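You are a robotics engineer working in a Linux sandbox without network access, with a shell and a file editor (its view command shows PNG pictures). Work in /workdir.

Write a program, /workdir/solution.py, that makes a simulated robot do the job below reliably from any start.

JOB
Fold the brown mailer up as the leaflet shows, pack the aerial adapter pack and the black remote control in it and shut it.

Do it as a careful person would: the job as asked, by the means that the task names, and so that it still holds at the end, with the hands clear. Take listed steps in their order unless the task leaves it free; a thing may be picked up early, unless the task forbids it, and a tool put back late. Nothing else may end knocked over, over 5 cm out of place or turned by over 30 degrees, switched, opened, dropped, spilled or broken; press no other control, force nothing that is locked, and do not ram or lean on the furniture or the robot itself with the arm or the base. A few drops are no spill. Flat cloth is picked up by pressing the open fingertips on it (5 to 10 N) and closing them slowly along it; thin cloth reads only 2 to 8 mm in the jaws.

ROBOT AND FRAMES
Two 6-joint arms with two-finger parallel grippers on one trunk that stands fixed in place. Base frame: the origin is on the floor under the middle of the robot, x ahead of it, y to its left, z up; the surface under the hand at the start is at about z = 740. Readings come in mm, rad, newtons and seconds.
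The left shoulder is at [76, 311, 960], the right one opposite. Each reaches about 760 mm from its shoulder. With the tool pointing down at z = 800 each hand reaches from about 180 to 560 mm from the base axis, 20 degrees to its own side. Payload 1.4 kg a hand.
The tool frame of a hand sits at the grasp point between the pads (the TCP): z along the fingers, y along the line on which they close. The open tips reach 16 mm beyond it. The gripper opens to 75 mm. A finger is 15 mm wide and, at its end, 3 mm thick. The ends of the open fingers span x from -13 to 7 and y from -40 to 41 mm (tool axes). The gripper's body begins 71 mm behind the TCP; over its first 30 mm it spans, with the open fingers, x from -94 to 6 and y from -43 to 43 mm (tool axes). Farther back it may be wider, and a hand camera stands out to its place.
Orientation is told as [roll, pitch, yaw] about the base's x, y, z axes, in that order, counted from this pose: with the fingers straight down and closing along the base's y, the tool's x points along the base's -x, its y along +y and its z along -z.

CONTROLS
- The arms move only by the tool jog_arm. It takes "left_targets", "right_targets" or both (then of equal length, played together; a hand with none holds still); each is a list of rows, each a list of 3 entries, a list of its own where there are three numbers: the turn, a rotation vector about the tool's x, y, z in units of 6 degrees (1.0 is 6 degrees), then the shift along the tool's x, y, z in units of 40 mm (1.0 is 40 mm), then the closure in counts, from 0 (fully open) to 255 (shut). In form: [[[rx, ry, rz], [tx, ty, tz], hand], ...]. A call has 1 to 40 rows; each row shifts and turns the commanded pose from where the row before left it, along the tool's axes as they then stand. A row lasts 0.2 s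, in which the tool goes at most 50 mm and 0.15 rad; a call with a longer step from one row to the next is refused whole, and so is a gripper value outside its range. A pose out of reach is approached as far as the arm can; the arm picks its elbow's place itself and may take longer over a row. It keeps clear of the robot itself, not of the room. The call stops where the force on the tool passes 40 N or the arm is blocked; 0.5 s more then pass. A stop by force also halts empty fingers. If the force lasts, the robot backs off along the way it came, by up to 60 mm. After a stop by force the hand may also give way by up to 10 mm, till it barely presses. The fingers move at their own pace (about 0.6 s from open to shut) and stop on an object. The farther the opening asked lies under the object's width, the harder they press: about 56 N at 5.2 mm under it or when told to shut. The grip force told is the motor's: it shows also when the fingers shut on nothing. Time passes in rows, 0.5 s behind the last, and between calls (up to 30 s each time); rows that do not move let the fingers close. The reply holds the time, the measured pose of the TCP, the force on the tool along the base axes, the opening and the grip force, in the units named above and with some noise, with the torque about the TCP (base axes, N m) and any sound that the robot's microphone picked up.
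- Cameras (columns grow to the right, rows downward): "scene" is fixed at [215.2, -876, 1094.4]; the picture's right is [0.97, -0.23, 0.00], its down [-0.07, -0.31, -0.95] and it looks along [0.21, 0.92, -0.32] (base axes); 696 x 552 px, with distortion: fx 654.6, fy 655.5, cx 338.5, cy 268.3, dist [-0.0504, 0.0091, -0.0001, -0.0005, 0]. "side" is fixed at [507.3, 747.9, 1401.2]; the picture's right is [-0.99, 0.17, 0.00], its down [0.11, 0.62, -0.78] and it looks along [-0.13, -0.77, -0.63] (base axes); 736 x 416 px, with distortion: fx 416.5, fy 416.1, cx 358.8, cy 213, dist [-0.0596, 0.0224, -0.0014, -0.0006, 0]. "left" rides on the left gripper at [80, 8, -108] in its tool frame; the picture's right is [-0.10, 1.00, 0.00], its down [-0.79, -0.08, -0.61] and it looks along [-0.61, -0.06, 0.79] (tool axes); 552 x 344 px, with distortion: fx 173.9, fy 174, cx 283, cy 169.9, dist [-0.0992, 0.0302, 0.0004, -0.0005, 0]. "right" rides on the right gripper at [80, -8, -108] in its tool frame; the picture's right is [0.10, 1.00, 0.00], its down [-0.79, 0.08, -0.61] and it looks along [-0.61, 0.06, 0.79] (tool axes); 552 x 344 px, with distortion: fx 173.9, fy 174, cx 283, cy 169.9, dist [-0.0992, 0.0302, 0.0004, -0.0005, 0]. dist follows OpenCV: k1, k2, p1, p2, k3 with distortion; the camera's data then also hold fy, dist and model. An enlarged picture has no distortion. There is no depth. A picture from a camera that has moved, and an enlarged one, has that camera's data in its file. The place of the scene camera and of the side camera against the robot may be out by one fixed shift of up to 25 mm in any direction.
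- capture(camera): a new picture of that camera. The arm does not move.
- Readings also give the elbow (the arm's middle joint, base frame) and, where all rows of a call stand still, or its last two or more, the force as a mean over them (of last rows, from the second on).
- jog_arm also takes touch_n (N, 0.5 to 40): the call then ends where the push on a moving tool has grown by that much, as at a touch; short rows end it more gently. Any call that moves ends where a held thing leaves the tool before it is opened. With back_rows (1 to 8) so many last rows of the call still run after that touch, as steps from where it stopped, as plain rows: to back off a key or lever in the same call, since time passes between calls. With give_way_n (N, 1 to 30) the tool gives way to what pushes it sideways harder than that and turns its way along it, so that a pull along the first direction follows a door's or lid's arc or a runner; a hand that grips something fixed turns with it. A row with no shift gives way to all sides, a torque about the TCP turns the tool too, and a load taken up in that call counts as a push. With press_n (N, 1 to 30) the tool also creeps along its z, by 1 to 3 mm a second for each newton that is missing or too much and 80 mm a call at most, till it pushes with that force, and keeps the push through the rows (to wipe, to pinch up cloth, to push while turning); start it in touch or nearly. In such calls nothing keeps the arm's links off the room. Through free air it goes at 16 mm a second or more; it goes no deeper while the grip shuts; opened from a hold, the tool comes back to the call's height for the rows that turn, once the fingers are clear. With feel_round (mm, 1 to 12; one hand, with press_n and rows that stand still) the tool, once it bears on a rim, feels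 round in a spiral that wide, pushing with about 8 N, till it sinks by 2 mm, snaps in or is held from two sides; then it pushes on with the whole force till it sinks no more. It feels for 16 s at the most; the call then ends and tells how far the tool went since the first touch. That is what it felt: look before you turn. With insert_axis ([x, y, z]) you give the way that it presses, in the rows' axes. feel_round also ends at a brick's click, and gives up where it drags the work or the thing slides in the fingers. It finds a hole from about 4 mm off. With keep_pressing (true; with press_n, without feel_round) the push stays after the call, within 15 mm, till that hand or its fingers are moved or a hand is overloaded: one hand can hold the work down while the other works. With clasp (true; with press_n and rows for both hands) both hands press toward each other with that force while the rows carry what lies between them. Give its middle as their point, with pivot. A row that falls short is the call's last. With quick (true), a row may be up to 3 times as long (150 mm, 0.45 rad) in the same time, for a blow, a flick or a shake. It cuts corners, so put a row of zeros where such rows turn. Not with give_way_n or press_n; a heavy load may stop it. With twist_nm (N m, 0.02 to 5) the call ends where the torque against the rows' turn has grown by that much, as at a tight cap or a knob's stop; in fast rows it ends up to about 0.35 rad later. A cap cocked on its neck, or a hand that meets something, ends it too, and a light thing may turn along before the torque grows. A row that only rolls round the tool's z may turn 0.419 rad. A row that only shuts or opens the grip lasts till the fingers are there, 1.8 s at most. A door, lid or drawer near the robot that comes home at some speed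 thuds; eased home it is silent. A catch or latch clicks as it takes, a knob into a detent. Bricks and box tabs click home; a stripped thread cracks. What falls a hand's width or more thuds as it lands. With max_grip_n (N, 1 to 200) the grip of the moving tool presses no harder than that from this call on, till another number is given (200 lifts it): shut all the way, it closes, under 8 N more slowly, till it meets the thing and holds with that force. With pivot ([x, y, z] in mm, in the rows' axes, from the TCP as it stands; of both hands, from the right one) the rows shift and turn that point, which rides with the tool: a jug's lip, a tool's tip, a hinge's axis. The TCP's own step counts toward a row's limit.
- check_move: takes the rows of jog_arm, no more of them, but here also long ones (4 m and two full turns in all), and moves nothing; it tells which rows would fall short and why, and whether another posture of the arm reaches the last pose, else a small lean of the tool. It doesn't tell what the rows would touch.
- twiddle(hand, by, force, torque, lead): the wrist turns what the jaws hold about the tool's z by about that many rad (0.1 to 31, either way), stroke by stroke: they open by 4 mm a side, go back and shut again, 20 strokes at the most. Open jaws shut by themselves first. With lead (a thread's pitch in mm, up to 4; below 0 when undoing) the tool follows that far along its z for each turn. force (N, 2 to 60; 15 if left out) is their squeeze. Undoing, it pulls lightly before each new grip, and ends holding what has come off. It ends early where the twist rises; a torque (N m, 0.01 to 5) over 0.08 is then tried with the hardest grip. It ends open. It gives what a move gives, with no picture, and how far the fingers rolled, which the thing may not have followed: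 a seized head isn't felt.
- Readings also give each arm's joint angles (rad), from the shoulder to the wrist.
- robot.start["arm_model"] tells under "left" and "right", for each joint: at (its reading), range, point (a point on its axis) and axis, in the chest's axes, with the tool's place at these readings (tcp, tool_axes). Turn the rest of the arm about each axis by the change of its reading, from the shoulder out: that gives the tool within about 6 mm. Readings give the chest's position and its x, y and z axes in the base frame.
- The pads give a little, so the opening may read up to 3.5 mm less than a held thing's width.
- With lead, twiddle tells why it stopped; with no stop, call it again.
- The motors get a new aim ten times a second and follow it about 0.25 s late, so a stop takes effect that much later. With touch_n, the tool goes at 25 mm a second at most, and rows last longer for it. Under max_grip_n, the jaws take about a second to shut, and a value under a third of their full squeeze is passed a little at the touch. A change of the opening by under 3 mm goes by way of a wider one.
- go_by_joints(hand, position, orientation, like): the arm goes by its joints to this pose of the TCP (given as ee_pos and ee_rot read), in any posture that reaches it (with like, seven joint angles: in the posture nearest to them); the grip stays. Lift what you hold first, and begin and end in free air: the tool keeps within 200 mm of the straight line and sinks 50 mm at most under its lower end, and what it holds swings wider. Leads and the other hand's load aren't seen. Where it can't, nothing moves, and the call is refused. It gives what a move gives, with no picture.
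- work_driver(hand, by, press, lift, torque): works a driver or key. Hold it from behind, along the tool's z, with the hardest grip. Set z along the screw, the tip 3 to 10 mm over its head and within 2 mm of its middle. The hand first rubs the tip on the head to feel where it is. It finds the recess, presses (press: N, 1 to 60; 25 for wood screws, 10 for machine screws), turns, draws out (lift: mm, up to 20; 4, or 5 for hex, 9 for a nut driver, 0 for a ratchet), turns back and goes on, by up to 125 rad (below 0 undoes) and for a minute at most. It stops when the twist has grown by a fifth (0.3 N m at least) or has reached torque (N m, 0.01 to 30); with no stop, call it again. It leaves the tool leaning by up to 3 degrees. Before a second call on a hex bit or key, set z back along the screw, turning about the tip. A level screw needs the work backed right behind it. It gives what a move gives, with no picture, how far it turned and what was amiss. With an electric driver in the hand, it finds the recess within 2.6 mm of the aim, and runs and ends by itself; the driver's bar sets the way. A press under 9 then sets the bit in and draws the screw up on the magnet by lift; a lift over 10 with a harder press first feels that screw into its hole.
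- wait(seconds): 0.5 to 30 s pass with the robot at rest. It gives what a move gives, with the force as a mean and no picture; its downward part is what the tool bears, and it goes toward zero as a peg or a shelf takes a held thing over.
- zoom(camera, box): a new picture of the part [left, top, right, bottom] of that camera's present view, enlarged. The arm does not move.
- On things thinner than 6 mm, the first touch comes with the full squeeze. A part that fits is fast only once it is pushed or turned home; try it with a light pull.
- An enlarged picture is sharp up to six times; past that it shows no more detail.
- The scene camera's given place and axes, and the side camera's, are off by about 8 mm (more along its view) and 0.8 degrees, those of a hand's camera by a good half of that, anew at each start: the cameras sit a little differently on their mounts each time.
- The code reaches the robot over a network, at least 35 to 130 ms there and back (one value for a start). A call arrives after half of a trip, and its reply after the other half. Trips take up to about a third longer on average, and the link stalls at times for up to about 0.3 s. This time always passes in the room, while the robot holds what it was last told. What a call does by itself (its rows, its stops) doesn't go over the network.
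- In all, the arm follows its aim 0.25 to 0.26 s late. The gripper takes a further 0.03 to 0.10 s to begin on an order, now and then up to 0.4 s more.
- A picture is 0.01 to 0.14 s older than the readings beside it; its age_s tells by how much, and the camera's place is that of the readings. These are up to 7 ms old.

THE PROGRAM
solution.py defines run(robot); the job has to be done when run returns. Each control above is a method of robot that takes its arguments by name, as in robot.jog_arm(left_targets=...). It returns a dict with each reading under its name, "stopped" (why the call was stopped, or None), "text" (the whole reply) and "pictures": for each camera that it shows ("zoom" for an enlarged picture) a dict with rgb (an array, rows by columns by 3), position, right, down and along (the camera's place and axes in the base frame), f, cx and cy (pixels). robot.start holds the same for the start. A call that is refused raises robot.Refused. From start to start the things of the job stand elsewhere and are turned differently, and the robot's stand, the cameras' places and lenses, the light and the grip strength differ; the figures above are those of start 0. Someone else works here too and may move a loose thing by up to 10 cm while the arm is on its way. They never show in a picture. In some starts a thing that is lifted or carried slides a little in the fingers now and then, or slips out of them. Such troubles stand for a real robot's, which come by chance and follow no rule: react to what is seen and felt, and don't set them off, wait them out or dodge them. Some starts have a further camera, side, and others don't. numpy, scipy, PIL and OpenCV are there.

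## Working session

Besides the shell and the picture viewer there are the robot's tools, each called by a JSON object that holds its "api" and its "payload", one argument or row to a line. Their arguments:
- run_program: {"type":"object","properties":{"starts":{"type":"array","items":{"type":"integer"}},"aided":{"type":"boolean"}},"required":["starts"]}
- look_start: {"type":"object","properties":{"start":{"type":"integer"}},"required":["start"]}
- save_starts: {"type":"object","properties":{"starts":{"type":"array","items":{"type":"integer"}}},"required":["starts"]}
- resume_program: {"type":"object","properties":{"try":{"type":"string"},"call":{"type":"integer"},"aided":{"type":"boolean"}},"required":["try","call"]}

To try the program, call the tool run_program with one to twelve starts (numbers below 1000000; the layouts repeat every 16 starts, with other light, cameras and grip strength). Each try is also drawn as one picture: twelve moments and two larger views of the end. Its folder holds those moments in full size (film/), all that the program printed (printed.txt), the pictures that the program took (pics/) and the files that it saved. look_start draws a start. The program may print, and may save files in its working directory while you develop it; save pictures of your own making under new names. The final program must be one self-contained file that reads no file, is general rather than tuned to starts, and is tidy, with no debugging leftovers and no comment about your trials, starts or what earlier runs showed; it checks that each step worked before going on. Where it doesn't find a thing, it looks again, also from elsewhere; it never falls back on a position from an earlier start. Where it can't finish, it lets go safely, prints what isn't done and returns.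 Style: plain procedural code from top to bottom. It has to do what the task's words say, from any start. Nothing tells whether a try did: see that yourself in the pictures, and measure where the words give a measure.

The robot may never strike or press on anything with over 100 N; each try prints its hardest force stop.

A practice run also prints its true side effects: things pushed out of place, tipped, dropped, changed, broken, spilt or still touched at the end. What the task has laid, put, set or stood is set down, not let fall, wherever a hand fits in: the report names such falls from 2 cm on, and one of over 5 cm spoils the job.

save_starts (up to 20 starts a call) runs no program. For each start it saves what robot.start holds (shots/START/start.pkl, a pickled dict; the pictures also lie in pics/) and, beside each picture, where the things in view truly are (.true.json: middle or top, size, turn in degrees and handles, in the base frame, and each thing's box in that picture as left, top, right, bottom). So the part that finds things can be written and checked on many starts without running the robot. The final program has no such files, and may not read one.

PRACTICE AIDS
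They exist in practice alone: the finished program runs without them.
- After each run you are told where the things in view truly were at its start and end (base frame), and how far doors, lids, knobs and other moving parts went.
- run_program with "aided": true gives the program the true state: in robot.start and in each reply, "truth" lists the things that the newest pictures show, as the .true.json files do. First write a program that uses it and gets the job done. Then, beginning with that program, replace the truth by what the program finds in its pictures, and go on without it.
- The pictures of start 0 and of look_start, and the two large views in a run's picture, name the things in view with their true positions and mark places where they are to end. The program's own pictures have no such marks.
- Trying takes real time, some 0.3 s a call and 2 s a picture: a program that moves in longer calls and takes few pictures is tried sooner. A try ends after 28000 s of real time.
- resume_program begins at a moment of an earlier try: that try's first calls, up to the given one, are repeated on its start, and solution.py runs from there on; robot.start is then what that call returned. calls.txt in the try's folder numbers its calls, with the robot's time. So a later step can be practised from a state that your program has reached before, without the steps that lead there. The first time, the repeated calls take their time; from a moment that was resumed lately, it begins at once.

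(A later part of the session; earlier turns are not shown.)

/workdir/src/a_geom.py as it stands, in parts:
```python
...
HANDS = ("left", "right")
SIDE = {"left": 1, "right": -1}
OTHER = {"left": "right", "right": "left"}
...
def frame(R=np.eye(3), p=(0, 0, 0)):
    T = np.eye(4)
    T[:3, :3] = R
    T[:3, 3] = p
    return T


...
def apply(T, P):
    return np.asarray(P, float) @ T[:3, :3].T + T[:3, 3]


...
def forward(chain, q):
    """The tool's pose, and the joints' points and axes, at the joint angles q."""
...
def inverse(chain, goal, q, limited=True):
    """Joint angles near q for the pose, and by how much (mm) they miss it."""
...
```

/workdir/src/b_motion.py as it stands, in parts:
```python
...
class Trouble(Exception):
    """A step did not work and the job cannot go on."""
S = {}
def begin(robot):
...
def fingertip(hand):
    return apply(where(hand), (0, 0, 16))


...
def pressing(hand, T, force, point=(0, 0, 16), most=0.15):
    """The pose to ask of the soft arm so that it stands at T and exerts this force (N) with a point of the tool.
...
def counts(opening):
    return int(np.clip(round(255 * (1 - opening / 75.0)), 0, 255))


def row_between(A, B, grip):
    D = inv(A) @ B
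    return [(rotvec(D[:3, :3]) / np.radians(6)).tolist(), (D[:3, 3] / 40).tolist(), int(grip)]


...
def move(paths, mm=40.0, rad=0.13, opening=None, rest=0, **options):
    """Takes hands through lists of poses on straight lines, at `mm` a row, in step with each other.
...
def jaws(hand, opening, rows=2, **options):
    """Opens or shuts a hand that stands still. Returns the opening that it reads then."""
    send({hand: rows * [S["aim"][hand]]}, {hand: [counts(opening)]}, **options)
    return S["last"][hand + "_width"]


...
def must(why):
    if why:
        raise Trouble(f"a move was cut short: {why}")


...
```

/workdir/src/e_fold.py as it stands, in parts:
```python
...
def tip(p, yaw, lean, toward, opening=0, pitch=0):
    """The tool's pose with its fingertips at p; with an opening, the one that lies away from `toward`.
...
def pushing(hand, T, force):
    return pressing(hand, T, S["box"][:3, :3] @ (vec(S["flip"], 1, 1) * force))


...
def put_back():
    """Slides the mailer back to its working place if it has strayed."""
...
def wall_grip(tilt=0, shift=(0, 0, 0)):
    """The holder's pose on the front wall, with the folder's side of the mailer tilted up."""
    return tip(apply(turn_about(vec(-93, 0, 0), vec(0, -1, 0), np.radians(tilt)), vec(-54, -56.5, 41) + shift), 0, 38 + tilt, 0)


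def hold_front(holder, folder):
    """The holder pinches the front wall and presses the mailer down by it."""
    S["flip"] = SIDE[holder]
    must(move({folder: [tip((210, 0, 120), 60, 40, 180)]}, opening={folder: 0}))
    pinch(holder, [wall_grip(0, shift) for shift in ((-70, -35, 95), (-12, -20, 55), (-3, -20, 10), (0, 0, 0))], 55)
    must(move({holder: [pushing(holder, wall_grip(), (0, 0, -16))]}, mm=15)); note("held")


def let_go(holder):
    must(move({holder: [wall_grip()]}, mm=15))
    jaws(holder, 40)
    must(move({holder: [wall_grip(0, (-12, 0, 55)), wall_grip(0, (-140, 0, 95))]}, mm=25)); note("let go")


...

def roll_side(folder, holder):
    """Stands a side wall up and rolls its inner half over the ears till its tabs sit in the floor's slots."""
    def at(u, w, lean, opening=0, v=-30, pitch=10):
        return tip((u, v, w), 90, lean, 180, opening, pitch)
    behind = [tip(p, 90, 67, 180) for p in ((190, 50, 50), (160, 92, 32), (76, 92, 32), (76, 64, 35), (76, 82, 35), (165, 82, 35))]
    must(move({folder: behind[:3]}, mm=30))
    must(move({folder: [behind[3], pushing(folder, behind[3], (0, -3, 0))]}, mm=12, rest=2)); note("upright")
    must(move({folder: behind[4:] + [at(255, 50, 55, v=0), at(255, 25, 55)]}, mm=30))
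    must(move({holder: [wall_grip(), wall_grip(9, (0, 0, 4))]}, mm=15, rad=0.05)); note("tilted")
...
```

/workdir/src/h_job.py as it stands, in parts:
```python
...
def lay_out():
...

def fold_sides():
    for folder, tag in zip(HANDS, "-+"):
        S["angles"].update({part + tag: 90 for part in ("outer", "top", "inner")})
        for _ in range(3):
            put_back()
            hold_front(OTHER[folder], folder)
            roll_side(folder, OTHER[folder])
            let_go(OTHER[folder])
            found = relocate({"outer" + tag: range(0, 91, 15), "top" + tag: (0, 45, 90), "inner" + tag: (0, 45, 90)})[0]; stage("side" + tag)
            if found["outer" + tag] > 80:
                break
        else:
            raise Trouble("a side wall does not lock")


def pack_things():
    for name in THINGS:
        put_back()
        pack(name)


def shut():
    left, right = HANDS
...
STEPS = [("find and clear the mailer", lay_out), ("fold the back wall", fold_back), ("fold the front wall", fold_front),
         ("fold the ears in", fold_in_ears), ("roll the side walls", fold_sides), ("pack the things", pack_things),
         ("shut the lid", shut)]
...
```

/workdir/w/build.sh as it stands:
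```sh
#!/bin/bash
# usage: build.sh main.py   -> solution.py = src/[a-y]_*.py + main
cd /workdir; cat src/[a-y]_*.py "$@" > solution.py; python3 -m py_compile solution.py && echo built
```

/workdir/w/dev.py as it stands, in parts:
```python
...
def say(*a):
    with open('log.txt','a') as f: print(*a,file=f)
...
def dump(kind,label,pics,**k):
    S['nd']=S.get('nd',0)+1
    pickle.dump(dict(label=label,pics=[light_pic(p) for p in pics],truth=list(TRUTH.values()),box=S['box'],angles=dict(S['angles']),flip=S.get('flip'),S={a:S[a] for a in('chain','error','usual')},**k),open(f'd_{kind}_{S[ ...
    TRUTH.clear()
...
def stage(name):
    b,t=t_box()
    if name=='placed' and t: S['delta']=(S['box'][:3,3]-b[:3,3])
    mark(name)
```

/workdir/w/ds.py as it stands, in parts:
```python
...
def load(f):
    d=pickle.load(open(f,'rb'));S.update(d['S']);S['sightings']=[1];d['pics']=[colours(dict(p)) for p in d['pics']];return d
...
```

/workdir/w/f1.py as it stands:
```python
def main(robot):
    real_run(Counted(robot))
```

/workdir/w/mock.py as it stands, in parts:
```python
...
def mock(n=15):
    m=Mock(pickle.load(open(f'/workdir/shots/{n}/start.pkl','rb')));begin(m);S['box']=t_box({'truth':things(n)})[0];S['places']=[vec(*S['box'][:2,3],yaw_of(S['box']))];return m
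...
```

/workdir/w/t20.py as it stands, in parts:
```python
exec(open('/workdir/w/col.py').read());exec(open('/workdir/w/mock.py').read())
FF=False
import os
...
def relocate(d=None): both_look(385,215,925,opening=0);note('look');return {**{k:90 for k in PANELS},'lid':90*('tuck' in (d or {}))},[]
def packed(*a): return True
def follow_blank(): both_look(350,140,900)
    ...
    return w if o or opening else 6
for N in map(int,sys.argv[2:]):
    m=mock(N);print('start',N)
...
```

```bash
cd /workdir && sed -i 's/^FF=False/FF=bool(os.environ.get("FF"))/; 1a import os' w/t20.py && sed -i 's/^def packed(\*a): return True/def packed(*a): return True/' w/t20.py && cat > w/t21.py <<'E'
import sys,os
os.environ['FF']='1';os.environ.setdefault('FOOT','640')
src=open('/workdir/w/t20.py').read();i=src.index('for N in map')
exec(src[:i])
PAIRS=[];last=[0]
def note(t,want=None):
    m=S['robot'];tr=m.trace[last[0]:];last[0]=len(m.trace);best=[]
    q=dict(S['usual'])
    for r in tr:
        L=[]
        for h in HANDS:
            q[h]=inverse(m.ch[h],r[h][0],q[h],limited=False)[0];A,J,_=forward(m.ch[h],q[h]);L.append(np.vstack([np.linspace(J[i],J[i+1],10) for i in (1,2,3,4)]+[np.linspace(J[5],A[:3,3],6)[:4]]))
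        best.append(np.linalg.norm(L[0][:,None]-L[1][None],axis=-1).min())
    if t=='lifted':
        for k in range(2,min(len(tr),18),2): PAIRS.append((f'{t}{k}',round(best[k]),tr[k]))
    elif best and min(best)<185 and t not in [p[0] for p in PAIRS[-6:]]: PAIRS.append((t,round(min(best)),tr[int(np.argmin(best))]))
N=4;m=mock(N);lay_out();[st() for _,st in STEPS[1:]]
pickle.dump(PAIRS,open('/workdir/w/pairs.pkl','wb'));print([(a,b) for a,b,_ in PAIRS])
E
python3 w/t21.py | tail -1 | cut -c1-900
cat > w/p1.py <<'E'
def main(robot):
    begin(robot)
    for name,d,pair in pickle.load(open('/workdir/w/pairs.pkl','rb')):
        o=None
        for shift in (0,10,20,30,40,60):
            rows={}
            for h in HANDS:
                T=frame(p=(0,-SIDE[h]*shift/2,0))@pair[h][0];U=frame(p=(0,SIDE[h]*120,40))@T;g=counts(pair[h][1])
                rows[h+'_targets']=[row_between(S['aim'][h],U,g),row_between(U,T,g)]
            t=robot.check_move(**rows)['text']
            if 'other arm' in t: o=shift;break
        say(name,d,o,t[:150].replace('\n',' ') if o is not None else '')
E
w/build.sh w/dev.py w/p1.py
```

```text
[('surveyed', 141), ('push', 174), ('up', 134), ('held', 149), ('at 120', 124), ('at 136', 119), ('lifted2', 143), ('lifted4', 140), ('lifted6', 146), ('lifted8', 163), ('lifted10', 189), ('lifted12', 198), ('lifted14', 203), ('lifted16', 253), ('squeezed', 168), ('gripped', 168), ('palm 0', 170), ('seated', 168), ('carried', 167), ('set', 175), ('released', 168), ('wing turned', 179), ('wing free', 177), ('lid 46 tuck 78 r 42 4.3', 167), ('lid 46 tuck 131 r 33 3.6', 155), ('lid 53 tuck 168 r 38 4.1', 155), ('lid 60 tuck 162 r 32 4.1', 156), ('lid 66 tuck 171 r 31 4.1', 158), ('lid 70 tuck 179 r 30 4.1', 159), ('off tuck', 164), ('on top', 177), ('opened',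 178), ('out', 182)]
built
```

{"api": "run_program", "payload": {
  "starts": [20],
  "aided": true
}}

```text
start 20: the program crashed; ended at 30 s after 194 calls; force stops 0; side effects: none; picture: runs/085_start20/film.png
truly, at the start (base frame, mm): brown mailer middle [427.0, 4.0, 741.0], turned -137.0 degrees; aerial adapter pack middle [338.0, -267.0, 750.0], turned -152.0 degrees; brown mailer inside top [430.0, 1.0, 743.0], turned -137.0 degrees; black remote control middle [282.0, 410.0, 749.0], turned -28.0 degrees; brown mailer right wall top middle [311.0, -106.0, 741.0], turned to 0.0 degrees (shut 90.0, open 0.0); brown mailer right inner wall middle [286.0, -129.0, 741.0], turned to 0.0 degrees (shut 90.0, open 0.0); brown mailer right outer wall middle [336.0, -82.0, 741.0], turned to -0.0 degrees (shut 90.0, open 0.0); brown mailer right back ear middle [403.0, -138.0, 741.0], turned to 0.0 degrees (shut 90.0, open 0.0); brown mailer right front ear middle [284.0, -12.0, 741.0], turned to -0.0 degrees (shut 90.0, open 0.0); brown mailer right lid wing middle [471.0, -196.0, 741.0], turned to 0.0 degrees (shut 90.0, open 0.0); brown mailer back wall middle [488.0, -60.0, 741.0], turned to -0.0 degrees (shut 90.0, open 0.0); brown mailer front wall middle [367.0, 68.0, 741.0], turned to 0.0 degrees (shut 90.0, open 0.0); brown mailer lid middle [547.0, -123.0, 741.0], turned to -0.0 degrees (shut 90.0, open 0.0); brown mailer left outer wall middle [518.0, 89.0, 741.0], turned to -0.0 degrees (shut 90.0, open 0.0); brown mailer left back ear middle [570.0, 19.0, 741.0], turned to 0.0 degrees (shut 90.0, open 0.0); brown mailer left front ear middle [452.0, 146.0, 741.0], turned to -0.0 degrees (shut 90.0, open 0.0)
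truly, at the end (base frame, mm): brown mailer middle [427.0, 4.0, 741.0], turned -137.0 degrees; aerial adapter pack middle [338.0, -267.0, 750.0], turned -152.0 degrees; brown mailer inside top [430.0, 1.0, 743.0], turned -137.0 degrees; black remote control middle [282.0, 410.0, 749.0], turned -28.0 degrees; brown mailer right wall top middle [311.0, -106.0, 741.0], turned to 0.0 degrees (shut 90.0, open 0.0); brown mailer right inner wall middle [286.0, -129.0, 741.0], turned to 0.0 degrees (shut 90.0, open 0.0); brown mailer right outer wall middle [336.0, -82.0, 741.0], turned to -0.0 degrees (shut 90.0, open 0.0); brown mailer right back ear middle [403.0, -138.0, 741.0], turned to 0.0 degrees (shut 90.0, open 0.0); brown mailer right front ear middle [284.0, -12.0, 741.0], turned to -0.0 degrees (shut 90.0, open 0.0); brown mailer right lid wing middle [471.0, -196.0, 741.0], turned to 0.0 degrees (shut 90.0, open 0.0); brown mailer back wall middle [488.0, -60.0, 741.0], turned to -0.0 degrees (shut 90.0, open 0.0); brown mailer front wall middle [367.0, 68.0, 741.0], turned to 0.0 degrees (shut 90.0, open 0.0); brown mailer lid middle [547.0, -123.0, 741.0], turned to -0.0 degrees (shut 90.0, open 0.0); brown mailer left outer wall middle [518.0, 89.0, 741.0], turned to -0.0 degrees (shut 90.0, open 0.0); brown mailer left back ear middle [570.0, 19.0, 741.0], turned to 0.0 degrees (shut 90.0, open 0.0); brown mailer left front ear middle [452.0, 146.0, 741.0], turned to -0.0 degrees (shut 90.0, open 0.0)
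truly, parts that move: brown mailer right wall top turns from 90 (shut) to 0 (open) degrees: 0 at the start, 0 to 0 on the way, 0 at the end; brown mailer right inner wall turns from 90 (shut) to 0 (open) degrees: 0 at the start, 0 to 0 on the way, 0 at the end; brown mailer right outer wall turns from 90 (shut) to 0 (open) degrees: -0 at the start, -0 to -0 on the way, -0 at the end; brown mailer right back ear turns from 90 (shut) to 0 (open) degrees: 0 at the start, 0 to 0 on the way, 0 at the end; brown mailer right front ear turns from 90 (shut) to 0 (open) degrees: -0 at the start, -0 to -0 on the way, -0 at the end; brown mailer right lid wing turns from 90 (shut) to 0 (open) degrees: 0 at the start, 0 to 0 on the way, 0 at the end; brown mailer back wall turns from 90 (shut) to 0 (open) degrees: -0 at the start, -0 to -0 on the way, -0 at the end; brown mailer front wall turns from 90 (shut) to 0 (open) degrees: 0 at the start, 0 to 0 on the way, 0 at the end
Traceback (most recent call last):
  File "solution.py", line 1649, in run
    mark('end')
    ~~~~^^^^^^^
  File "solution.py", line 1610, in mark
    pickle.dump(({k:v for k,v in S.items() if k!='robot'},S['robot'].n,S['robot'].start),open(f'mark_{name}.pkl','wb'))
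    ~~~~~~~~~~~^^^^^^^^^^^^^^^^^^^^^^^^^^^^^^^^^^^^^^^^^^^^^^^^^^^^^^^^^^^^^^^^^^^^^^^^^^^^^^^^^^^^^^^^^^^^^^^^^^^^^^^^
AttributeError: Can't get local object 'Robot.__getattr__.<locals>.call'
```

```bash
cd /workdir && cut -c1-130 runs/085_start20/log.txt
```

```text
surveyed 141 40 left hand would fall short: row 2 (row 2: the arm would meet the other arm; short by 9.0 mm and 0.0 rad; another p
push 174 None 
up 134 30 left hand would fall short: row 2 (row 2: the arm would meet the other arm; short by 5.0 mm and 0.0 rad; another posture
held 149 None 
at 120 124 None 
at 136 119 40 left hand would fall short: row 2 (row 2: the arm would meet the other arm; short by 11.0 mm and 0.0 rad; another po
lifted2 143 None 
lifted4 140 None 
lifted6 146 None 
lifted8 163 None 
lifted10 189 None 
lifted12 198 None 
lifted14 203 None 
lifted16 253 None 
squeezed 168 None 
gripped 168 None 
palm 0 170 None 
seated 168 None 
carried 167 None 
set 175 None 
released 168 60 left hand would fall short: row 2 (row 2: the arm would meet the other arm; short by 4.0 mm and 0.0 rad; no clear 
wing turned 179 None 
wing free 177 None 
lid 46 tuck 78 r 42 4.3 167 None 
lid 46 tuck 131 r 33 3.6 155 None 
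lid 53 tuck 168 r 38 4.1 155 None 
lid 60 tuck 162 r 32 4.1 156 None 
lid 66 tuck 171 r 31 4.1 158 None 
lid 70 tuck 179 r 30 4.1 159 None 
off tuck 164 None 
on top 177 None 
opened 178 None 
out 182 None 
```

```bash
cd /workdir && for s in 19 22 29 31 17 26; do echo == $s; grep "SEEN\|^survey \|stop:\|missed\|blocked" runs/084_start$s/log.txt | grep -v "SEEN pack" | sed 's/SEEN //; s/ at [0-9]*,[-0-9]*,[-0-9]*//; s/=nan//g; s/backE/bE/g; s/frontE/fE/g' | cut -c1-125; grep -c "^palm" runs/084_start$s/log.txt; done | head -90
```

```text
== 19
survey 16 0.7 0.0 0.71
fold_back drift0,0,-1 err1,0,0.7 sh0.96 back=90>91 lid=-1>-1
fold_front drift8,18,-2 err0,-0,0.5 sh0.96 back=79>80 lid=-2>-1 front=88>90
fold_front drift-3,1,-1 err-1,0,1.1 sh0.77 back>81 lid>14
fold_in_ears drift1,-2,-1 err-1,1,0.8 sh0.77 back>77 lid>18 bE+=93>90 fE+=94>92
fold_in_ears drift-1,-0,-1 err1,1,1.0 sh0.77 back>70 lid>27 bE-=92>91 fE-=94>94
   stop: stopped in row 21 (left hand): the held thing left the tool; the commanded pose is now the measured one clicks 0
fold_sides drift3,6,-2 err-0,1,0.5 sh0.96 back>87 lid>-1 outer-=90>88 top-=91>78 inner-=89>-1
   stop: stopped in row 21 (right hand): the held thing left the tool; the commanded pose is now the measured one clicks 2
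   stop: stopped in row 10 (right hand): the held thing left the tool; the commanded pose is now the measured one clicks 2
fold_sides drift-3,4,-0 err-1,1,1.0 sh0.96 back>90 lid>-1 outer+=90>88 top+=88>77 inner+=92>-1
   stop: row 9 (row 9: the arm would meet the robot's body; short by 7.0 mm and 0.017 rad) clicks 2
2
== 22
survey 15 0.2 0.0 0.63
fold_back drift0,0,-0 err1,0,0.4 sh0.93 back=90>90 lid=-6>-6
fold_front drift3,18,-3 err0,0,0.4 sh0.94 back=85>85 lid=-7>-5 front=89>90
fold_front drift-4,-1,0 err-0,-0,0.0 sh0.94 back>84 lid>-7
fold_in_ears drift1,2,-0 err-0,-0,0.2 sh0.95 back>78 lid>-6 bE+=93>90 fE+=94>92
fold_in_ears drift-1,1,-0 err0,-0,0.3 sh0.74 back>67 lid>14 bE-=93>92 fE-=94>93
   stop: stopped in row 21 (left hand): the held thing left the tool; the commanded pose is now the measured one clicks 0
   stop: stopped in row 2 (left hand): the held thing left the tool; the commanded pose is now the measured one clicks 0
fold_sides drift2,2,-0 err-0,-1,-0.1 sh0.93 back>86 lid>-6 outer-=90>88 top-=92>77 inner-=87>-1
   stop: stopped in row 2 (right hand): the held thing left the tool; the commanded pose is now the measured one clicks 0
fold_sides drift-5,6,1 err-0,0,0.0 sh0.92 back>90 lid>-6 outer+=90>88 top+=88>77 inner+=91>-1
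2
== 29
survey 16 1.0 0.002 0.57
fold_back drift0,0,0 err1,-0,-0.1 sh0.96 back=87>87 lid=-1>-1
fold_front drift-1,15,-4 err1,-1,0.4 sh0.94 back=81>80 lid=-2>3 front=88>90
fold_front drift-4,0,0 err-1,-0,0.2 sh0.74 back>86 lid>8
fold_in_ears drift1,-1,-0 err-0,0,0.3 sh0.75 back>73 lid>22 bE+=92>89 fE+=94>92
fold_in_ears drift-1,-2,-0 err0,-0,0.8 sh0.75 back>67 lid>28 bE-=92>91 fE-=93>93
fold_sides drift4,4,-2 err-0,-0,0.9 sh0.96 back>84 lid>-1 outer-=90>88 top-=89>78 inner-=90>-1
fold_sides drift-3,5,0 err-1,0,1.0 sh0.96 back>90 lid>-1 outer+=90>88 top+=90>76 inner+=89>-1
   stop: row 9 (row 9: the arm would meet the robot's body; short by 12.0 mm and 0.035 rad) clicks 2
2
== 31
survey 16 0.1 0.0 0.42
fold_back drift0,0,0 err-1,-1,-0.3 sh0.85 back=87>88 lid=-2>-3
fold_front drift-2,25,5 err-1,-1,0.3 sh0.82 back=81>81 lid=-3>-1 front=87>92
fold_front drift3,3,1 err1,-0,-0.8 sh0.71 back>80 lid>5
fold_in_ears drift-1,1,-0 err1,-0,0.0 sh0.71 back>71 lid>21 bE+=86>86 fE+=94>91
fold_in_ears drift-2,2,1 err1,0,-0.3 sh0.81 back>65 lid>12 bE-=92>92 fE-=94>95
fold_sides drift4,11,-1 err1,1,-0.3 sh0.95 back>84 lid>-2 outer-=90>89 top-=90>60 inner-=90>47
   stop: stopped in row 21 (right hand): the held thing left the tool; the commanded pose is now the measured one clicks 2
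fold_sides drift-5,4,0 err0,0,0.2 sh0.94 back>89 lid>-2 outer+=90>89 top+=89>53 inner+=90>48
2
== 17
survey 16 0.5 0.0 0.56
fold_back drift0,0,-0 err-1,-1,0.1 sh0.93 back=89>90 lid=-1>-3
fold_front drift-2,20,3 err-1,-0,0.6 sh0.92 back=82>83 lid=-2>-2 front=88>91
fold_front drift4,2,-0 err1,-1,-0.2 sh0.73 back>83 lid>10
fold_in_ears drift-0,1,-1 err0,-1,0.5 sh0.74 back>75 lid>19 bE+=93>93 fE+=94>92
fold_in_ears drift-0,1,0 err1,-1,-0.4 sh0.75 back>69 lid>27 bE-=93>91 fE-=94>94
   stop: stopped in row 2 (left hand): the held thing left the tool; the commanded pose is now the measured one clicks 0
fold_sides drift2,5,-1 err1,-1,0.0 sh0.96 back>85 lid>-0 outer-=90>90 top-=90>54 inner-=89>46
   stop: stopped in row 4 (right hand): the held thing left the tool; the commanded pose is now the measured one clicks 0
fold_sides drift-5,7,1 err0,-1,0.3 sh0.93 back>90 lid>-0 outer+=90>89 top+=90>77 inner+=89>-1
   stop: row 9 (row 9: the arm would meet the robot's body; short by 8.0 mm and 0.035 rad) clicks 2
2
== 26
survey 16 0.3 0.001 0.53
fold_back drift0,0,1 err-1,-0,-0.7 sh0.93 back=90>90 lid=-3>-3
fold_front drift-3,25,4 err-0,0,-0.8 sh0.93 back=84>83 lid=-4>-2 front=87>91
fold_front drift8,-1,0 err1,-0,-0.7 sh0.94 back>82 lid>-4
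fold_in_ears drift1,0,1 err-1,-0,-0.6 sh0.95 back>77 lid>-3 bE+=93>91 fE+=94>93
fold_in_ears drift-0,-2,1 err1,0,-0.7 sh0.84 back>67 lid>5 bE-=92>91 fE-=94>92
   stop: stopped in row 21 (left hand): the held thing left the tool; the commanded pose is now the measured one clicks 0
fold_sides drift5,3,-1 err-1,-1,0.0 sh0.96 back>86 lid>-2 outer-=90>90 top-=89>55 inner-=90>46
   stop: stopped in row 29 (right hand): the held thing left the tool; the commanded pose is now the measured one clicks 2
fold_sides drift-3,5,2 err-1,0,-0.7 sh0.95 back>91 lid>-2 outer+=90>88 top+=90>54 inner+=90>48
   stop: stopped in row 11 (left hand): the held thing left the tool; the commanded pose is now the measured one clicks 2
   stop: row 9 (row 9: the arm would meet the robot's body; short by 9.0 mm and 0.035 rad) clicks 2
2
```

```bash
cd /workdir && cat src/g_shut.py; sed -n '/^def silhouette/,$p' src/c_vision.py
```

```text
# ---------------------------------------------------------------- shutting

LID_HINGE = (56.5, 64.4)
LID_LENGTH = 109.6


def on_tuck(u, lid, tuck, r, off):
    """The point r from the tuck flap's crease and `off` outside it."""
    a, b = np.radians((lid, lid + tuck))
    crease = LID_HINGE + LID_LENGTH * vec(-np.sin(a), np.cos(a))
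    return vec(u, *(crease + r * vec(-np.sin(b), np.cos(b)) + off * vec(np.cos(b), np.sin(b))))


def pitched(T, point, angle):
    """The pose T turned toward the front wall, about a line along u through a point of the mailer's frame."""
    return S["box"] @ turn_about(vec(*point), vec(1, 0, 0), np.radians(angle)) @ inv(S["box"]) @ T


def wing_grip(u=50, v=0, w=137, lid=0):
    """The hand's pose at the lid's side edge, with the middle of its fingertips v behind the lid's plane."""
    return pitched(tip((u, LID_HINGE[0] + v, w), 0, 55, 180), (0, *LID_HINGE), lid)


def hold_lid(hand):
    """Pinches the lid over its flat wing."""
    S["flip"] = -SIDE[hand]
    pinch(hand, [wing_grip(215, -10, 160), wing_grip(160, -8, 125), wing_grip(57, -6, 125)], 60)
    must(move({hand: [wing_grip(57, 0, 125)]}, mm=10)); note("lid held")


def fold_wing(hand):
    """Turns the wing in by a pinch, then squeezes it flat against the lid and keeps hold of both."""
    def turned(a, back=0):
        u, v = rot_z(-a)[:2, 0] * 26
        return tip((82 + u, LID_HINGE[0] + v, 122), 180 - a, 48, 180 - a) @ frame(p=(0, 0, -back))
    S["flip"] = -SIDE[hand]
    must(move({hand: [tip((200, 20, 170), 120, 45, 180), turned(0, 70), turned(0)]}, opening={hand: 55}, mm=25))
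    if jaws(hand, 0, 4) < 1:
        raise Trouble("a wing of the lid could not be gripped")
    must(move({hand: [turned(a) for a in range(0, 126, 25)]}, rest=2)); note("wing turned")
    must(move({hand: [turned(a) for a in (100, 75)]}))
    jaws(hand, 40)
    around = [turned(75, 70), tip((190, 0, 170), 90, 45, 170), tip((190, 40, 150), 20, 50, 180), wing_grip(150, 5)]
    must(move({hand: around}, opening={hand: [40, 40, 70, 70]}, mm=30)); note("wing free")
    must(move({hand: [wing_grip(82, 3), wing_grip(45, 3)]}, mm=12)); note("swept")
    if jaws(hand, 0, 6) < 4:
        raise Trouble("a wing of the lid did not fold in")
    must(move({hand: [wing_grip()]}, mm=12)); note("wing squeezed")


def leave_wing(hand):
    """Opens away from the lid, so that the wing springs free, and draws out sideways."""
    S["flip"] = -SIDE[hand]
    path = [wing_grip(), wing_grip(58, -27), wing_grip(150, -27), wing_grip(190, -15, 150)]
    must(move({hand: path}, mm=14, opening={hand: [0, 70, 70, 70]})); note("left wing")


def tuck_in(folder, holder):
    """One hand leads the lid down; the other creases the tuck flap and keeps it in till it is behind the front wall."""
    def led(lid, u=50, v=-2, w=135):
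        S["flip"] = -1
        T = wing_grip(u, v, w, lid)
        S["flip"] = 1
        return T

    def given(lid):
        """How far the holder, and the mailer with it, stands off its place."""
        du, dv, dw = S["box"][:3, :3].T @ (fingertip(holder) - apply(led(lid), (0, 0, 16)))
        return frame(p=S["box"][:3, :3] @ (0, dv + dw * min(np.tan(np.radians(lid)), 1), 0))

    def at(lid, tuck, r, off=2):
        p = on_tuck(5, lid, tuck, r, off)
        return pitched(tip(p, 180, 25, 180), p, np.clip(lid + tuck - 135, 0, 28))

    def push(was, lid, tuck, aim, r, newtons):
        T = given(was) @ at(lid, aim, r)
        force = S["box"][:3, :3] @ rot((np.radians(lid + min(tuck + 6, 108)), 0, 0)) @ (0, -newtons, 0)
        braced = pressing(holder, led(lid), -0.6 * force, apply(inv(led(lid)) @ T, (0, 0, 16)))
        must(move({folder: [pressing(folder, T, force)], holder: [pressing(holder, braced, (0, 0, -4))]}, mm=8, rad=0.08))
        _, v, w = apply(inv(given(lid) @ S["box"]), fingertip(folder)) - on_tuck(0, lid, 0, 0, 0)
        tuck = np.degrees(np.arctan2(-v, w)) % 360 - lid; note(f"lid {lid} tuck {tuck:.0f} r {np.hypot(v, w):.0f} {newtons:.1f}")
        return tuck
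    S["box"] = flat_at(450, 25, -90)
    must(move({holder: [pressing(holder, led(a), (0, 0, -4)) for a in np.linspace(8, 46, 5)]}, mm=8, rad=0.08)); note("leaned")
    over = [tip((200, -20, 170), yaw, 45, 180) for yaw in (0, 90, 180)] + [tip((120, -45, 200), 180, 30, 180)]
    must(move({folder: over + [given(46) @ at(46, 0, 38, 25)]}, opening={folder: 0})); note("above tuck")
    tuck, newtons = 0, 5
    for _ in range(16):
        aim = min(tuck + 12, 120)
        tuck = push(46, 46, tuck, aim, 38, newtons)
        if tuck > 112:
            break
        newtons = min(newtons + np.clip((aim - tuck) / 8, -0.7, 1), 8)
    for was, lid, r in ((46, 53, 38), (53, 60, 36), (60, 66, 32), (66, 70, 28)):
        push(was, lid, 108, 120, r, newtons + 0.5)
    off = [given(70) @ T for T in (at(66, 105, 26), at(66, 85, 24, 6), at(62, 60, 30, 18))]
    must(move({folder: off, holder: [pressing(holder, led(71), (0, 0, -6))]}, mm=10)); note("off tuck")
    top = given(70) @ tip(on_tuck(10, 70, 180, 24, -2), 180, 25, 180)
    must(move({folder: [raised(top, 25), top, pushing(folder, top, (0, 0, -7))]}, mm=12)); note("on top")
    jaws(holder, S["last"][holder + "_width"] + 5); note("opened")
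    must(move({holder: [led(69, 100, 3, 145), led(66, 170, 20, 170)]}, mm=10)); note("out")


def press_lid(hand):
    """Presses the lid down till it lies level with the walls."""
    u, v, w = apply(inv(S["box"]), fingertip(hand))
    for newtons in (3, 4.5, 6, 8, 10):
        must(move({hand: [pushing(hand, tip((u, v - 4, 66), 180, 25, 180), (0, 0, -newtons))]}, mm=6)); note(f"pressed {newtons}")
        if fingertip(hand)[2] < TABLE + 66:
            break
    must(move({hand: [raised(where(hand), 90)]}, mm=12)); note("shut")
def silhouette(view, frames):
    """The mailer as the camera PLAIN would see it."""
    mask = np.zeros(PLAIN_RAYS.shape[:2], np.uint8)
    for name, T in frames.items():
        polygon = np.array(PANELS[name][3])
        P = apply(view @ T, np.c_[polygon, np.full(len(polygon), CARD / 2)])
        if P[:, 2].min() < 20:
            P = np.linspace(P, np.roll(P, -1, 0), 30, axis=1).reshape(-1, 3)
            P = P[P[:, 2] >= 20]
        if len(P) > 2:
            cv2.fillPoly(mask, [np.round(8 * project(PLAIN, P)).astype(np.int32)], 1, shift=3)
    return mask


def card_votes(pic):
    """For each pixel of PLAIN: above 0 where the picture shows card, below where it does not."""
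    if "votes" not in pic:
        votes = np.nan_to_num(sample(card_likeness(pic), project(pic, 100 * PLAIN_RAYS)))
        pic["votes"] = (votes / np.linalg.norm(PLAIN_RAYS, axis=-1) ** 3).astype(np.float32)
    return pic["votes"]


def overlap(pics, B, angles):
    frames = panel_frames(angles)
    return sum(float((card_votes(pic) * silhouette(inv(pic["pose"]) @ B, frames)).sum()) for pic in pics)


def search_mailer(pics, B, angles, doubts):
    """Moves the mailer, and tries the angles listed for the creases in `doubts`, till it covers the card best."""
    for size in (32, 16, 8, 4):
        for _ in range(8):
            shifts = [B @ frame(rot_z(s * d[2] * size / 3), s * size * vec(*d[:2], 0)) for d in np.eye(3) for s in (1, -1)]
            scores = [overlap(pics, C, angles) for C in shifts]
            if max(scores) < overlap(pics, B, angles) * (1 + size / 400) + 2:
                break
            B = shifts[int(np.argmax(scores))]
        tried = [{**angles, **dict(zip(doubts, choice))} for choice in product(*doubts.values())]
        angles = max(tried, key=lambda a: overlap(pics, B, a))
    return B, angles


def outline_seen(pic, view, frames):
    """For each panel, the points of its edge that border on something else than card in this picture."""
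    mask = silhouette(view, frames).astype(np.float32)
    out = {}
    for name, (points, normals) in PANEL_EDGES.items():
        V = view @ frames[name]
        face = CARD * (inv(V)[2, 3] > CARD / 2)
        points, normals = np.c_[points, np.full(len(points), face)], np.c_[normals, np.zeros(len(points))]
        along = np.cross((0, 0, 1.0), normals)
        plain, across = edge_pixels(PLAIN, V, points, normals, along)
        free = sample(mask, plain + 2.5 * across) < 0.2
        px, across = edge_pixels(pic, V, points, normals, along)
        free &= np.isfinite(sample(pic["brown"], px))
        if free.any():
            out[name] = (points[free], px[free], across[free])
    return out


def fit_mailer(pics, B, angles, free, reaches=(10, 8, 5, 3, 3, 2)):
    """Fits the mailer's place and the creases named in `free` to its outline. Also tells the share that fits."""
    sd = np.r_[20, 20, 8, np.full(len(free), 10.0), np.tile(np.r_[3 * [0.6], 3 * [0.004]], len(pics))]
    n = 3 + len(free)

    def state(x):
        x = x * sd
        now = {**angles, **{name: angles.get(name, 0.0) + d for name, d in zip(free, x[3:n])}}
        return B @ frame(rot_z(x[2]), (*x[:2], 0)), now, [pic["pose"] @ twist(d) for pic, d in zip(pics, x[n:].reshape(-1, 6))]

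    x, share = np.zeros(len(sd)), 0.0
    for reach in reaches:
        placed, now, cameras = state(x)
        frames = panel_frames(now)
        edges = [(i, name, *edge) for i, pic in enumerate(pics)
                 for name, edge in outline_seen(pic, inv(cameras[i]) @ placed, frames).items()]
        if not edges:
            break
        miss = np.concatenate([find_edges(pics[i], px, across, reach) for i, _, _, px, across in edges])

        def shifts(y):
            placed, now, cameras = state(y)
            frames, views = panel_frames(now), [inv(C) @ placed for C in cameras]
            return np.concatenate([((project(pics[i], apply(views[i] @ frames[name], points)) - px) * across).sum(1)
                                   for i, name, points, px, across in edges])
        ok = np.isfinite(miss)
        share = np.mean(np.abs(np.nan_to_num(miss, nan=9)) < 1.3)
        J, miss, d = np.nan_to_num(slope(shifts, x, np.full(len(x), 1e-3))[1][ok]), miss[ok], np.zeros(len(x))
        for _ in range(6):
            weight = 0.3 / (1 + ((miss - J @ d) / max(0.6, reach / 5)) ** 2)
            H = J.T @ (J * weight[:, None]) + np.eye(len(x))
            d = np.linalg.solve(H, J.T @ (weight * miss) - x)
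        x = x + d
    return (*state(x)[:2], share)
```

```bash
cd /workdir && python3 - <<'E'
s=open('src/e_fold.py').read()
i=s.index('def roll_side(')
s=s[:i]+'''def at_side(u, w, lean, opening=0, v=-30, pitch=10):
    return tip((u, v, w), 90, lean, 180, opening, pitch)


def behind_side(angle):
    """The folder's pose behind the side wall when that is turned up by `angle`."""
    a = np.radians(angle)
    return at_side(93.3 + 78 * np.cos(a), 1.5 + 78 * np.sin(a), 60, 0, 35 * a - 37, 19 * a + 6)


def stand_side(folder, holder):
    """Pushes the back wall upright, gets a finger under the side wall while the holder tilts the mailer, and stands
    it up. Tells whether it got there."""
    behind = [tip(p, 90, 67, 180) for p in ((190, 50, 50), (160, 92, 32), (76, 92, 32), (76, 64, 35), (76, 82, 35), (165, 82, 35))]
    must(move({folder: behind[:3]}, mm=30))
    must(move({folder: [behind[3], pushing(folder, behind[3], (0, -3, 0))]}, mm=12, rest=2)); note("upright")
    must(move({folder: behind[4:] + [at_side(255, 50, 55, v=0), at_side(255, 25, 55)]}, mm=30))
    must(move({holder: [wall_grip(), wall_grip(9, (0, 0, 4))]}, mm=15, rad=0.05)); note("tilted")
    must(move({folder: [at_side(250, 10, 58), at_side(185, 10, 58)]}, mm=20)); note("under")
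    must(move({holder: [wall_grip(), pushing(holder, wall_grip(), (0, 0, -16))]}, mm=15, rad=0.05)); note("down")
    must(move({folder: [behind_side(a) for a in range(12, 93, 10)]}, mm=12)); note("stands")
    return np.linalg.norm(fingertip(folder) - apply(behind_side(92), (0, 0, 16))) < 14


def roll_side(folder, holder):
    """Rolls the inner half of a standing side wall over the ears, squeezes the two halves together and presses on
    them with the palm till both tabs have clicked into the floor's slots."""
    must(move({folder: [behind_side(92), at_side(130, 22, 60, 75, 20, 38)]}, mm=12, opening={folder: [0, 75]}))
    roll = ((94, 24, 60, 75), (94, 22, 45, 70), (94, 21, 32, 58), (94, 20, 18, 44), (94, 20, 6, 32), (93, 22, 0, 22), (93, 22, 0, 22))
    path = [pushing(folder, at_side(*r, 22, 42), (0, 0, -f)) for r, f in zip(roll, (0, 2, 4, 4, 4, 2, 0))]
    must(move({folder: path}, mm=12, rad=0.09, opening={folder: [r[3] for r in roll]})); note("rolled")
    must(move({holder: [wall_grip()]}, mm=15))
    palm = at_side(90, 12, 0, 0, 25, 47)
    for _ in range(4):
        for _ in range(3):
            width = jaws(folder, 5, 1)
            if width < 10.5:
                break
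        note("squeezed")
        jaws(folder, 14, 1)
        jaws(folder, width + 0.5, 3); note("gripped")
        must(move({folder: [pressing(folder, palm, (0, 0, -f), (6, 0, -71)) for f in (0, 10, 20, 28)]}, mm=6, rest=4)); note(f"palm {S['clicks']}")
        must(move({folder: [palm]}, mm=15))
        if S["clicks"] >= 2:
            break
        jaws(folder, 22, 1)
        must(move({folder: [path[-1]]}, mm=12))
    jaws(folder, 30, 1)
    must(move({folder: [at_side(90, 90, 0, 0, 15, 40), at_side(200, 120, 25)]}, mm=25)); note("seated")
'''
open('src/e_fold.py','w').write(s)
s=open('src/h_job.py').read()
i=s.index('def fold_sides(');j=s.index('def pack_things')
s=s[:i]+'''def fold_sides():
    for folder, tag in zip(HANDS, "-+"):
        holder, standing = OTHER[folder], False
        S["angles"].update({part + tag: 90 for part in ("outer", "top", "inner")})
        for _ in range(3):
            put_back()
            hold_front(holder, folder)
            S["clicks"] *= standing
            if standing or stand_side(folder, holder):
                roll_side(folder, holder)
            else:
                must(move({folder: [at_side(170, 70, 60), at_side(230, 120, 40)]}, mm=20)); note("blocked")
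            let_go(holder)
            found = relocate({"outer" + tag: range(0, 91, 15), "top" + tag: (0, 45, 90), "inner" + tag: (0, 45, 90)})[0]; stage("side" + tag)
            standing = found["outer" + tag] > 80
            if standing and S["clicks"] >= 2:
                break
        if not standing:
            raise Trouble("a side wall does not lock")


'''+s[j:]
open('src/h_job.py','w').write(s)
E
grep -n "def pieces" -A3 src/b_motion.py | head -5; FOOT=620 python3 w/t20.py all 1 | grep -i "^t \|TROUBLE\|Error"; w/build.sh w/dev.py w/f1.py
```

```text
95:def pieces(A, B, mm, rad):
96-    d, a = gap(A, B)
97-    return max(1, int(np.ceil(max(d / mm, a / rad))))
98-
t 787.2000000000357
built
```

```bash
cd /workdir && python3 - <<'E'
def sub(f,a,b):
    s=open(f).read();assert s.count(a)==1,(f,a,s.count(a));open(f,'w').write(s.replace(a,b))
sub('src/e_fold.py','''    must(move({folder: [behind_side(92), at_side(130, 22, 60, 75, 20, 38)]}, mm=12, opening={folder: [0, 75]}))''','''    must(move({folder: [at_side(130, 22, 60, 75, 20, 38)]}, mm=12, opening={folder: 75}))''')
sub('src/h_job.py','''            S["clicks"] *= standing
            if standing or''','''            if standing:
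                must(move({folder: [behind_side(92)]}, mm=20))
            else:
                S["clicks"] = 0
            if standing or''')
E
w/build.sh w/dev.py w/f1.py
```

```text
built
```

{"api": "run_program", "payload": {
  "starts": [19,20,22,25,16,23,27,28,47,45],
  "aided": true
}}

```text
start 19: the program ran to its end; ended at 632 s after 290 calls; force stops 1, the hardest at 40 N; side effects: none; picture: runs/086_start19/film.png
truly, at the start (base frame, mm): brown mailer middle [461.0, -92.0, 741.0], turned 106.0 degrees; aerial adapter pack middle [422.0, -440.0, 750.0], turned -89.0 degrees; brown mailer inside top [458.0, -93.0, 743.0], turned 106.0 degrees; black remote control middle [381.0, 302.0, 749.0], turned -77.0 degrees; brown mailer left lid wing middle [322.0, -241.0, 741.0], turned to 0.0 degrees (shut 90.0, open 0.0); brown mailer lid middle [294.0, -140.0, 741.0], turned to -0.0 degrees (shut 90.0, open 0.0); brown mailer left back ear middle [410.0, -226.0, 741.0], turned to 0.0 degrees (shut 90.0, open 0.0); brown mailer back wall middle [377.0, -116.0, 741.0], turned to -0.0 degrees (shut 90.0, open 0.0); brown mailer tuck flap middle [214.0, -163.0, 741.0], turned to -0.0 degrees (shut 90.0, open 0.0); brown mailer left outer wall middle [496.0, -212.0, 741.0], turned to -0.0 degrees (shut 90.0, open 0.0); brown mailer right lid wing middle [264.0, -39.0, 741.0], turned to 0.0 degrees (shut 90.0, open 0.0); brown mailer left wall top middle [505.0, -246.0, 741.0], turned to 0.0 degrees (shut 90.0, open 0.0); brown mailer right back ear middle [346.0, -5.0, 741.0], turned to 0.0 degrees (shut 90.0, open 0.0); brown mailer left inner wall middle [515.0, -278.0, 741.0], turned to 0.0 degrees (shut 90.0, open 0.0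); brown mailer left front ear middle [576.0, -179.0, 741.0], turned to -0.0 degrees (shut 90.0, open 0.0); brown mailer right outer wall middle [427.0, 28.0, 741.0], turned to -0.0 degrees (shut 90.0, open 0.0)
truly, at the end (base frame, mm): brown mailer middle [440.0, 43.0, 741.0], turned -82.0 degrees; aerial adapter pack middle [443.0, 13.0, 753.0], turned 10.0 degrees; brown mailer inside top [444.0, 44.0, 743.0], turned -82.0 degrees; black remote control middle [441.0, 75.0, 752.0], turned -83.0 degrees; brown mailer left wall top middle [428.0, 132.0, 804.0], turned to 91.5 degrees (shut 90.0, open 0.0); brown mailer left outer wall middle [428.0, 136.0, 773.0], turned to 89.6 degrees (shut 90.0, open 0.0); brown mailer left front ear middle [397.0, 128.0, 772.0], turned to 89.5 degrees (shut 90.0, open 0.0); brown mailer left inner wall middle [429.0, 129.0, 773.0], turned to 87.9 degrees (shut 90.0, open 0.0); brown mailer left lid wing middle [432.0, 119.0, 780.0], turned to 103.2 degrees (shut 90.0, open 0.0); brown mailer left back ear middle [459.0, 137.0, 771.0], turned to 89.5 degrees (shut 90.0, open 0.0); brown mailer right wall top middle [453.0, -46.0, 805.0], turned to 88.2 degrees (shut 90.0, open 0.0); brown mailer right front ear middle [421.0, -51.0, 772.0], turned to 89.5 degrees (shut 90.0, open 0.0); brown mailer lid middle [441.0, 43.0, 802.0], turned to 91.9 degrees (shut 90.0, open 0.0); brown mailer right outer wall middle [453.0, -50.0, 773.0], turned to 89.6 degrees (shut 90.0, open 0.0); brown mailer right inner wall middle [452.0, -43.0, 774.0], turned to 91.2 degrees (shut 90.0, open 0.0); brown mailer right lid wing middle [452.0, -33.0, 780.0], turned to 103.1 degrees (shut 90.0, open 0.0)
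truly, parts that move: brown mailer left lid wing turns from 90 (shut) to 0 (open) degrees: 0 at the start, 0 to 172 on the way, 103.2 at the end; brown mailer lid turns from 90 (shut) to 0 (open) degrees: -0 at the start, -25.3 to 92.1 on the way, 91.9 at the end; brown mailer left back ear turns from 90 (shut) to 0 (open) degrees: 0 at the start, -76.7 to 172 on the way, 89.5 at the end; brown mailer back wall turns from 90 (shut) to 0 (open) degrees: -0 at the start, -0 to 160.8 on the way, 90.4 at the end; brown mailer tuck flap turns from 90 (shut) to 0 (open) degrees: -0 at the start, -0 to 115.2 on the way, 87.6 at the end; brown mailer left outer wall turns from 90 (shut) to 0 (open) degrees: -0 at the start, -0 to 90.5 on the way, 89.6 at the end; brown mailer right lid wing turns from 90 (shut) to 0 (open) degrees: 0 at the start, 0 to 172 on the way, 103.1 at the end; brown mailer left wall top turns from 90 (shut) to 0 (open) degrees: 0 at the start, 0 to 92.8 on the way, 91.5 at the end
The mailer is folded, packed and shut.

start 20: the program ran to its end; ended at 625 s after 271 calls; force stops 0; side effects: none; picture: runs/086_start20/film.png
truly, at the start (base frame, mm): brown mailer middle [427.0, 4.0, 741.0], turned -137.0 degrees; aerial adapter pack middle [338.0, -267.0, 750.0], turned -152.0 degrees; brown mailer inside top [430.0, 1.0, 743.0], turned -137.0 degrees; black remote control middle [282.0, 410.0, 749.0], turned -28.0 degrees; brown mailer right wall top middle [311.0, -106.0, 741.0], turned to 0.0 degrees (shut 90.0, open 0.0); brown mailer right inner wall middle [286.0, -129.0, 741.0], turned to 0.0 degrees (shut 90.0, open 0.0); brown mailer right outer wall middle [336.0, -82.0, 741.0], turned to -0.0 degrees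 (shut 90.0, open 0.0); brown mailer right back ear middle [403.0, -138.0, 741.0], turned to 0.0 degrees (shut 90.0, open 0.0); brown mailer right front ear middle [284.0, -12.0, 741.0], turned to -0.0 degrees (shut 90.0, open 0.0); brown mailer right lid wing middle [471.0, -196.0, 741.0], turned to 0.0 degrees (shut 90.0, open 0.0); brown mailer back wall middle [488.0, -60.0, 741.0], turned to -0.0 degrees (shut 90.0, open 0.0); brown mailer front wall middle [367.0, 68.0, 741.0], turned to 0.0 degrees (shut 90.0, open 0.0); brown mailer lid middle [547.0, -123.0, 741.0], turned to -0.0 degrees (shut 90.0, open 0.0); brown mailer left outer wall middle [518.0, 89.0, 741.0], turned to -0.0 degrees (shut 90.0, open 0.0); brown mailer left back ear middle [570.0, 19.0, 741.0], turned to 0.0 degrees (shut 90.0, open 0.0); brown mailer left front ear middle [452.0, 146.0, 741.0], turned to -0.0 degrees (shut 90.0, open 0.0)
truly, at the end (base frame, mm): brown mailer middle [444.0, 35.0, 741.0], turned -87.0 degrees; aerial adapter pack middle [450.0, 6.0, 753.0], turned -176.0 degrees; brown mailer inside top [448.0, 35.0, 743.0], turned -87.0 degrees; black remote control middle [444.0, 71.0, 752.0], turned -90.0 degrees; brown mailer left wall top middle [439.0, 125.0, 805.0], turned to 90.3 degrees (shut 90.0, open 0.0); brown mailer left front ear middle [407.0, 123.0, 772.0], turned to 89.5 degrees (shut 90.0, open 0.0); brown mailer left outer wall middle [439.0, 128.0, 773.0], turned to 89.6 degrees (shut 90.0, open 0.0); brown mailer left inner wall middle [439.0, 121.0, 773.0], turned to 89.1 degrees (shut 90.0, open 0.0); brown mailer left lid wing middle [441.0, 111.0, 780.0], turned to 103.3 degrees (shut 90.0, open 0.0); brown mailer left back ear middle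 [470.0, 127.0, 771.0], turned to 89.5 degrees (shut 90.0, open 0.0); brown mailer right wall top middle [450.0, -55.0, 805.0], turned to 89.7 degrees (shut 90.0, open 0.0); brown mailer right front ear middle [417.0, -57.0, 772.0], turned to 89.5 degrees (shut 90.0, open 0.0); brown mailer right outer wall middle [450.0, -59.0, 773.0], turned to 89.6 degrees (shut 90.0, open 0.0); brown mailer lid middle [445.0, 35.0, 802.0], turned to 91.2 degrees (shut 90.0, open 0.0); brown mailer right inner wall middle [449.0, -51.0, 774.0], turned to 89.6 degrees (shut 90.0, open 0.0); brown mailer right lid wing middle [450.0, -42.0, 780.0], turned to 103.2 degrees (shut 90.0, open 0.0)
truly, parts that move: brown mailer right wall top turns from 90 (shut) to 0 (open) degrees: 0 at the start, 0 to 90.5 on the way, 89.7 at the end; brown mailer right inner wall turns from 90 (shut) to 0 (open) degrees: 0 at the start, 0 to 110.6 on the way, 89.6 at the end; brown mailer right outer wall turns from 90 (shut) to 0 (open) degrees: -0 at the start, -0 to 90.2 on the way, 89.6 at the end; brown mailer right back ear turns from 90 (shut) to 0 (open) degrees: 0 at the start, -73.7 to 172 on the way, 89.5 at the end; brown mailer right front ear turns from 90 (shut) to 0 (open) degrees: -0 at the start, -29 to 172 on the way, 89.5 at the end; brown mailer right lid wing turns from 90 (shut) to 0 (open) degrees: 0 at the start, -0.6 to 172 on the way, 103.2 at the end; brown mailer back wall turns from 90 (shut) to 0 (open) degrees: -0 at the start, -0 to 159.9 on the way, 91.2 at the end; brown mailer front wall turns from 90 (shut) to 0 (open) degrees: 0 at the start, 0 to 149.6 on the way, 88.4 at the end
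The mailer is folded, packed and shut.

start 22: the program ran to its end; ended at 613 s after 277 calls; force stops 0; side effects: none; picture: runs/086_start22/film.png
truly, at the start (base frame, mm): brown mailer middle [345.0, -54.0, 741.0], turned -180.0 degrees; aerial adapter pack middle [312.0, -479.0, 750.0], turned 7.0 degrees; brown mailer inside top [345.0, -58.0, 743.0], turned -180.0 degrees; black remote control middle [257.0, 230.0, 749.0], turned -63.0 degrees; brown mailer right front ear middle [230.0, 32.0, 741.0], turned to -0.0 degrees (shut 90.0, open 0.0); brown mailer front wall middle [344.0, 34.0, 741.0], turned to 0.0 degrees (shut 90.0, open 0.0); brown mailer right outer wall middle [220.0, -55.0, 741.0], turned to -0.0 degrees (shut 90.0, open 0.0); brown mailer tuck flap middle [347.0, -311.0, 741.0], turned to -0.0 degrees (shut 90.0, open 0.0); brown mailer right wall top middle [185.0, -55.0, 741.0], turned to -0.0 degrees (shut 90.0, open 0.0); brown mailer lid middle [346.0, -228.0, 741.0], turned to -0.0 degrees (shut 90.0, open 0.0); brown mailer right inner wall middle [151.0, -55.0, 741.0], turned to -0.0 degrees (shut 90.0, open 0.0); brown mailer right lid wing middle [241.0, -229.0, 741.0], turned to 0.0 degrees (shut 90.0, open 0.0); brown mailer right back ear middle [231.0, -141.0, 741.0], turned to 0.0 degrees (shut 90.0, open 0.0); brown mailer left lid wing middle [451.0, -228.0, 741.0], turned to 0.0 degrees (shut 90.0, open 0.0); brown mailer back wall middle [346.0, -142.0, 741.0], turned to -0.0 degrees (shut 90.0, open 0.0); brown mailer left front ear middle [459.0, 33.0, 741.0], turned to -0.0 degrees (shut 90.0, open 0.0)
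truly, at the end (base frame, mm): brown mailer middle [451.0, 39.0, 741.0], turned -84.0 degrees; aerial adapter pack middle [458.0, 11.0, 753.0], turned 7.0 degrees; brown mailer inside top [455.0, 40.0, 743.0], turned -84.0 degrees; black remote control middle [453.0, 75.0, 752.0], turned -85.0 degrees; brown mailer left wall top middle [442.0, 129.0, 804.0], turned to 90.7 degrees (shut 90.0, open 0.0); brown mailer left front ear middle [410.0, 126.0, 772.0], turned to 89.5 degrees (shut 90.0, open 0.0); brown mailer left outer wall middle [441.0, 133.0, 773.0], turned to 89.6 degrees (shut 90.0, open 0.0); brown mailer left inner wall middle [442.0, 125.0, 773.0], turned to 88.6 degrees (shut 90.0, open 0.0); brown mailer left lid wing middle [444.0, 116.0, 780.0], turned to 103.3 degrees (shut 90.0, open 0.0); brown mailer left back ear middle [472.0, 132.0, 771.0], turned to 89.5 degrees (shut 90.0, open 0.0); brown mailer right wall top middle [460.0, -50.0, 805.0], turned to 88.4 degrees (shut 90.0, open 0.0); brown mailer lid middle [451.0, 40.0, 802.0], turned to 91.2 degrees (shut 90.0, open 0.0); brown mailer right outer wall middle [460.0, -54.0, 773.0], turned to 89.6 degrees (shut 90.0, open 0.0); brown mailer right inner wall middle [459.0, -46.0, 774.0], turned to 91.0 degrees (shut 90.0, open 0.0); brown mailer right lid wing middle [459.0, -37.0, 780.0], turned to 103.2 degrees (shut 90.0, open 0.0); brown mailer front wall middle [394.0, 34.0, 773.0], turned to 88.8 degrees (shut 90.0, open 0.0)
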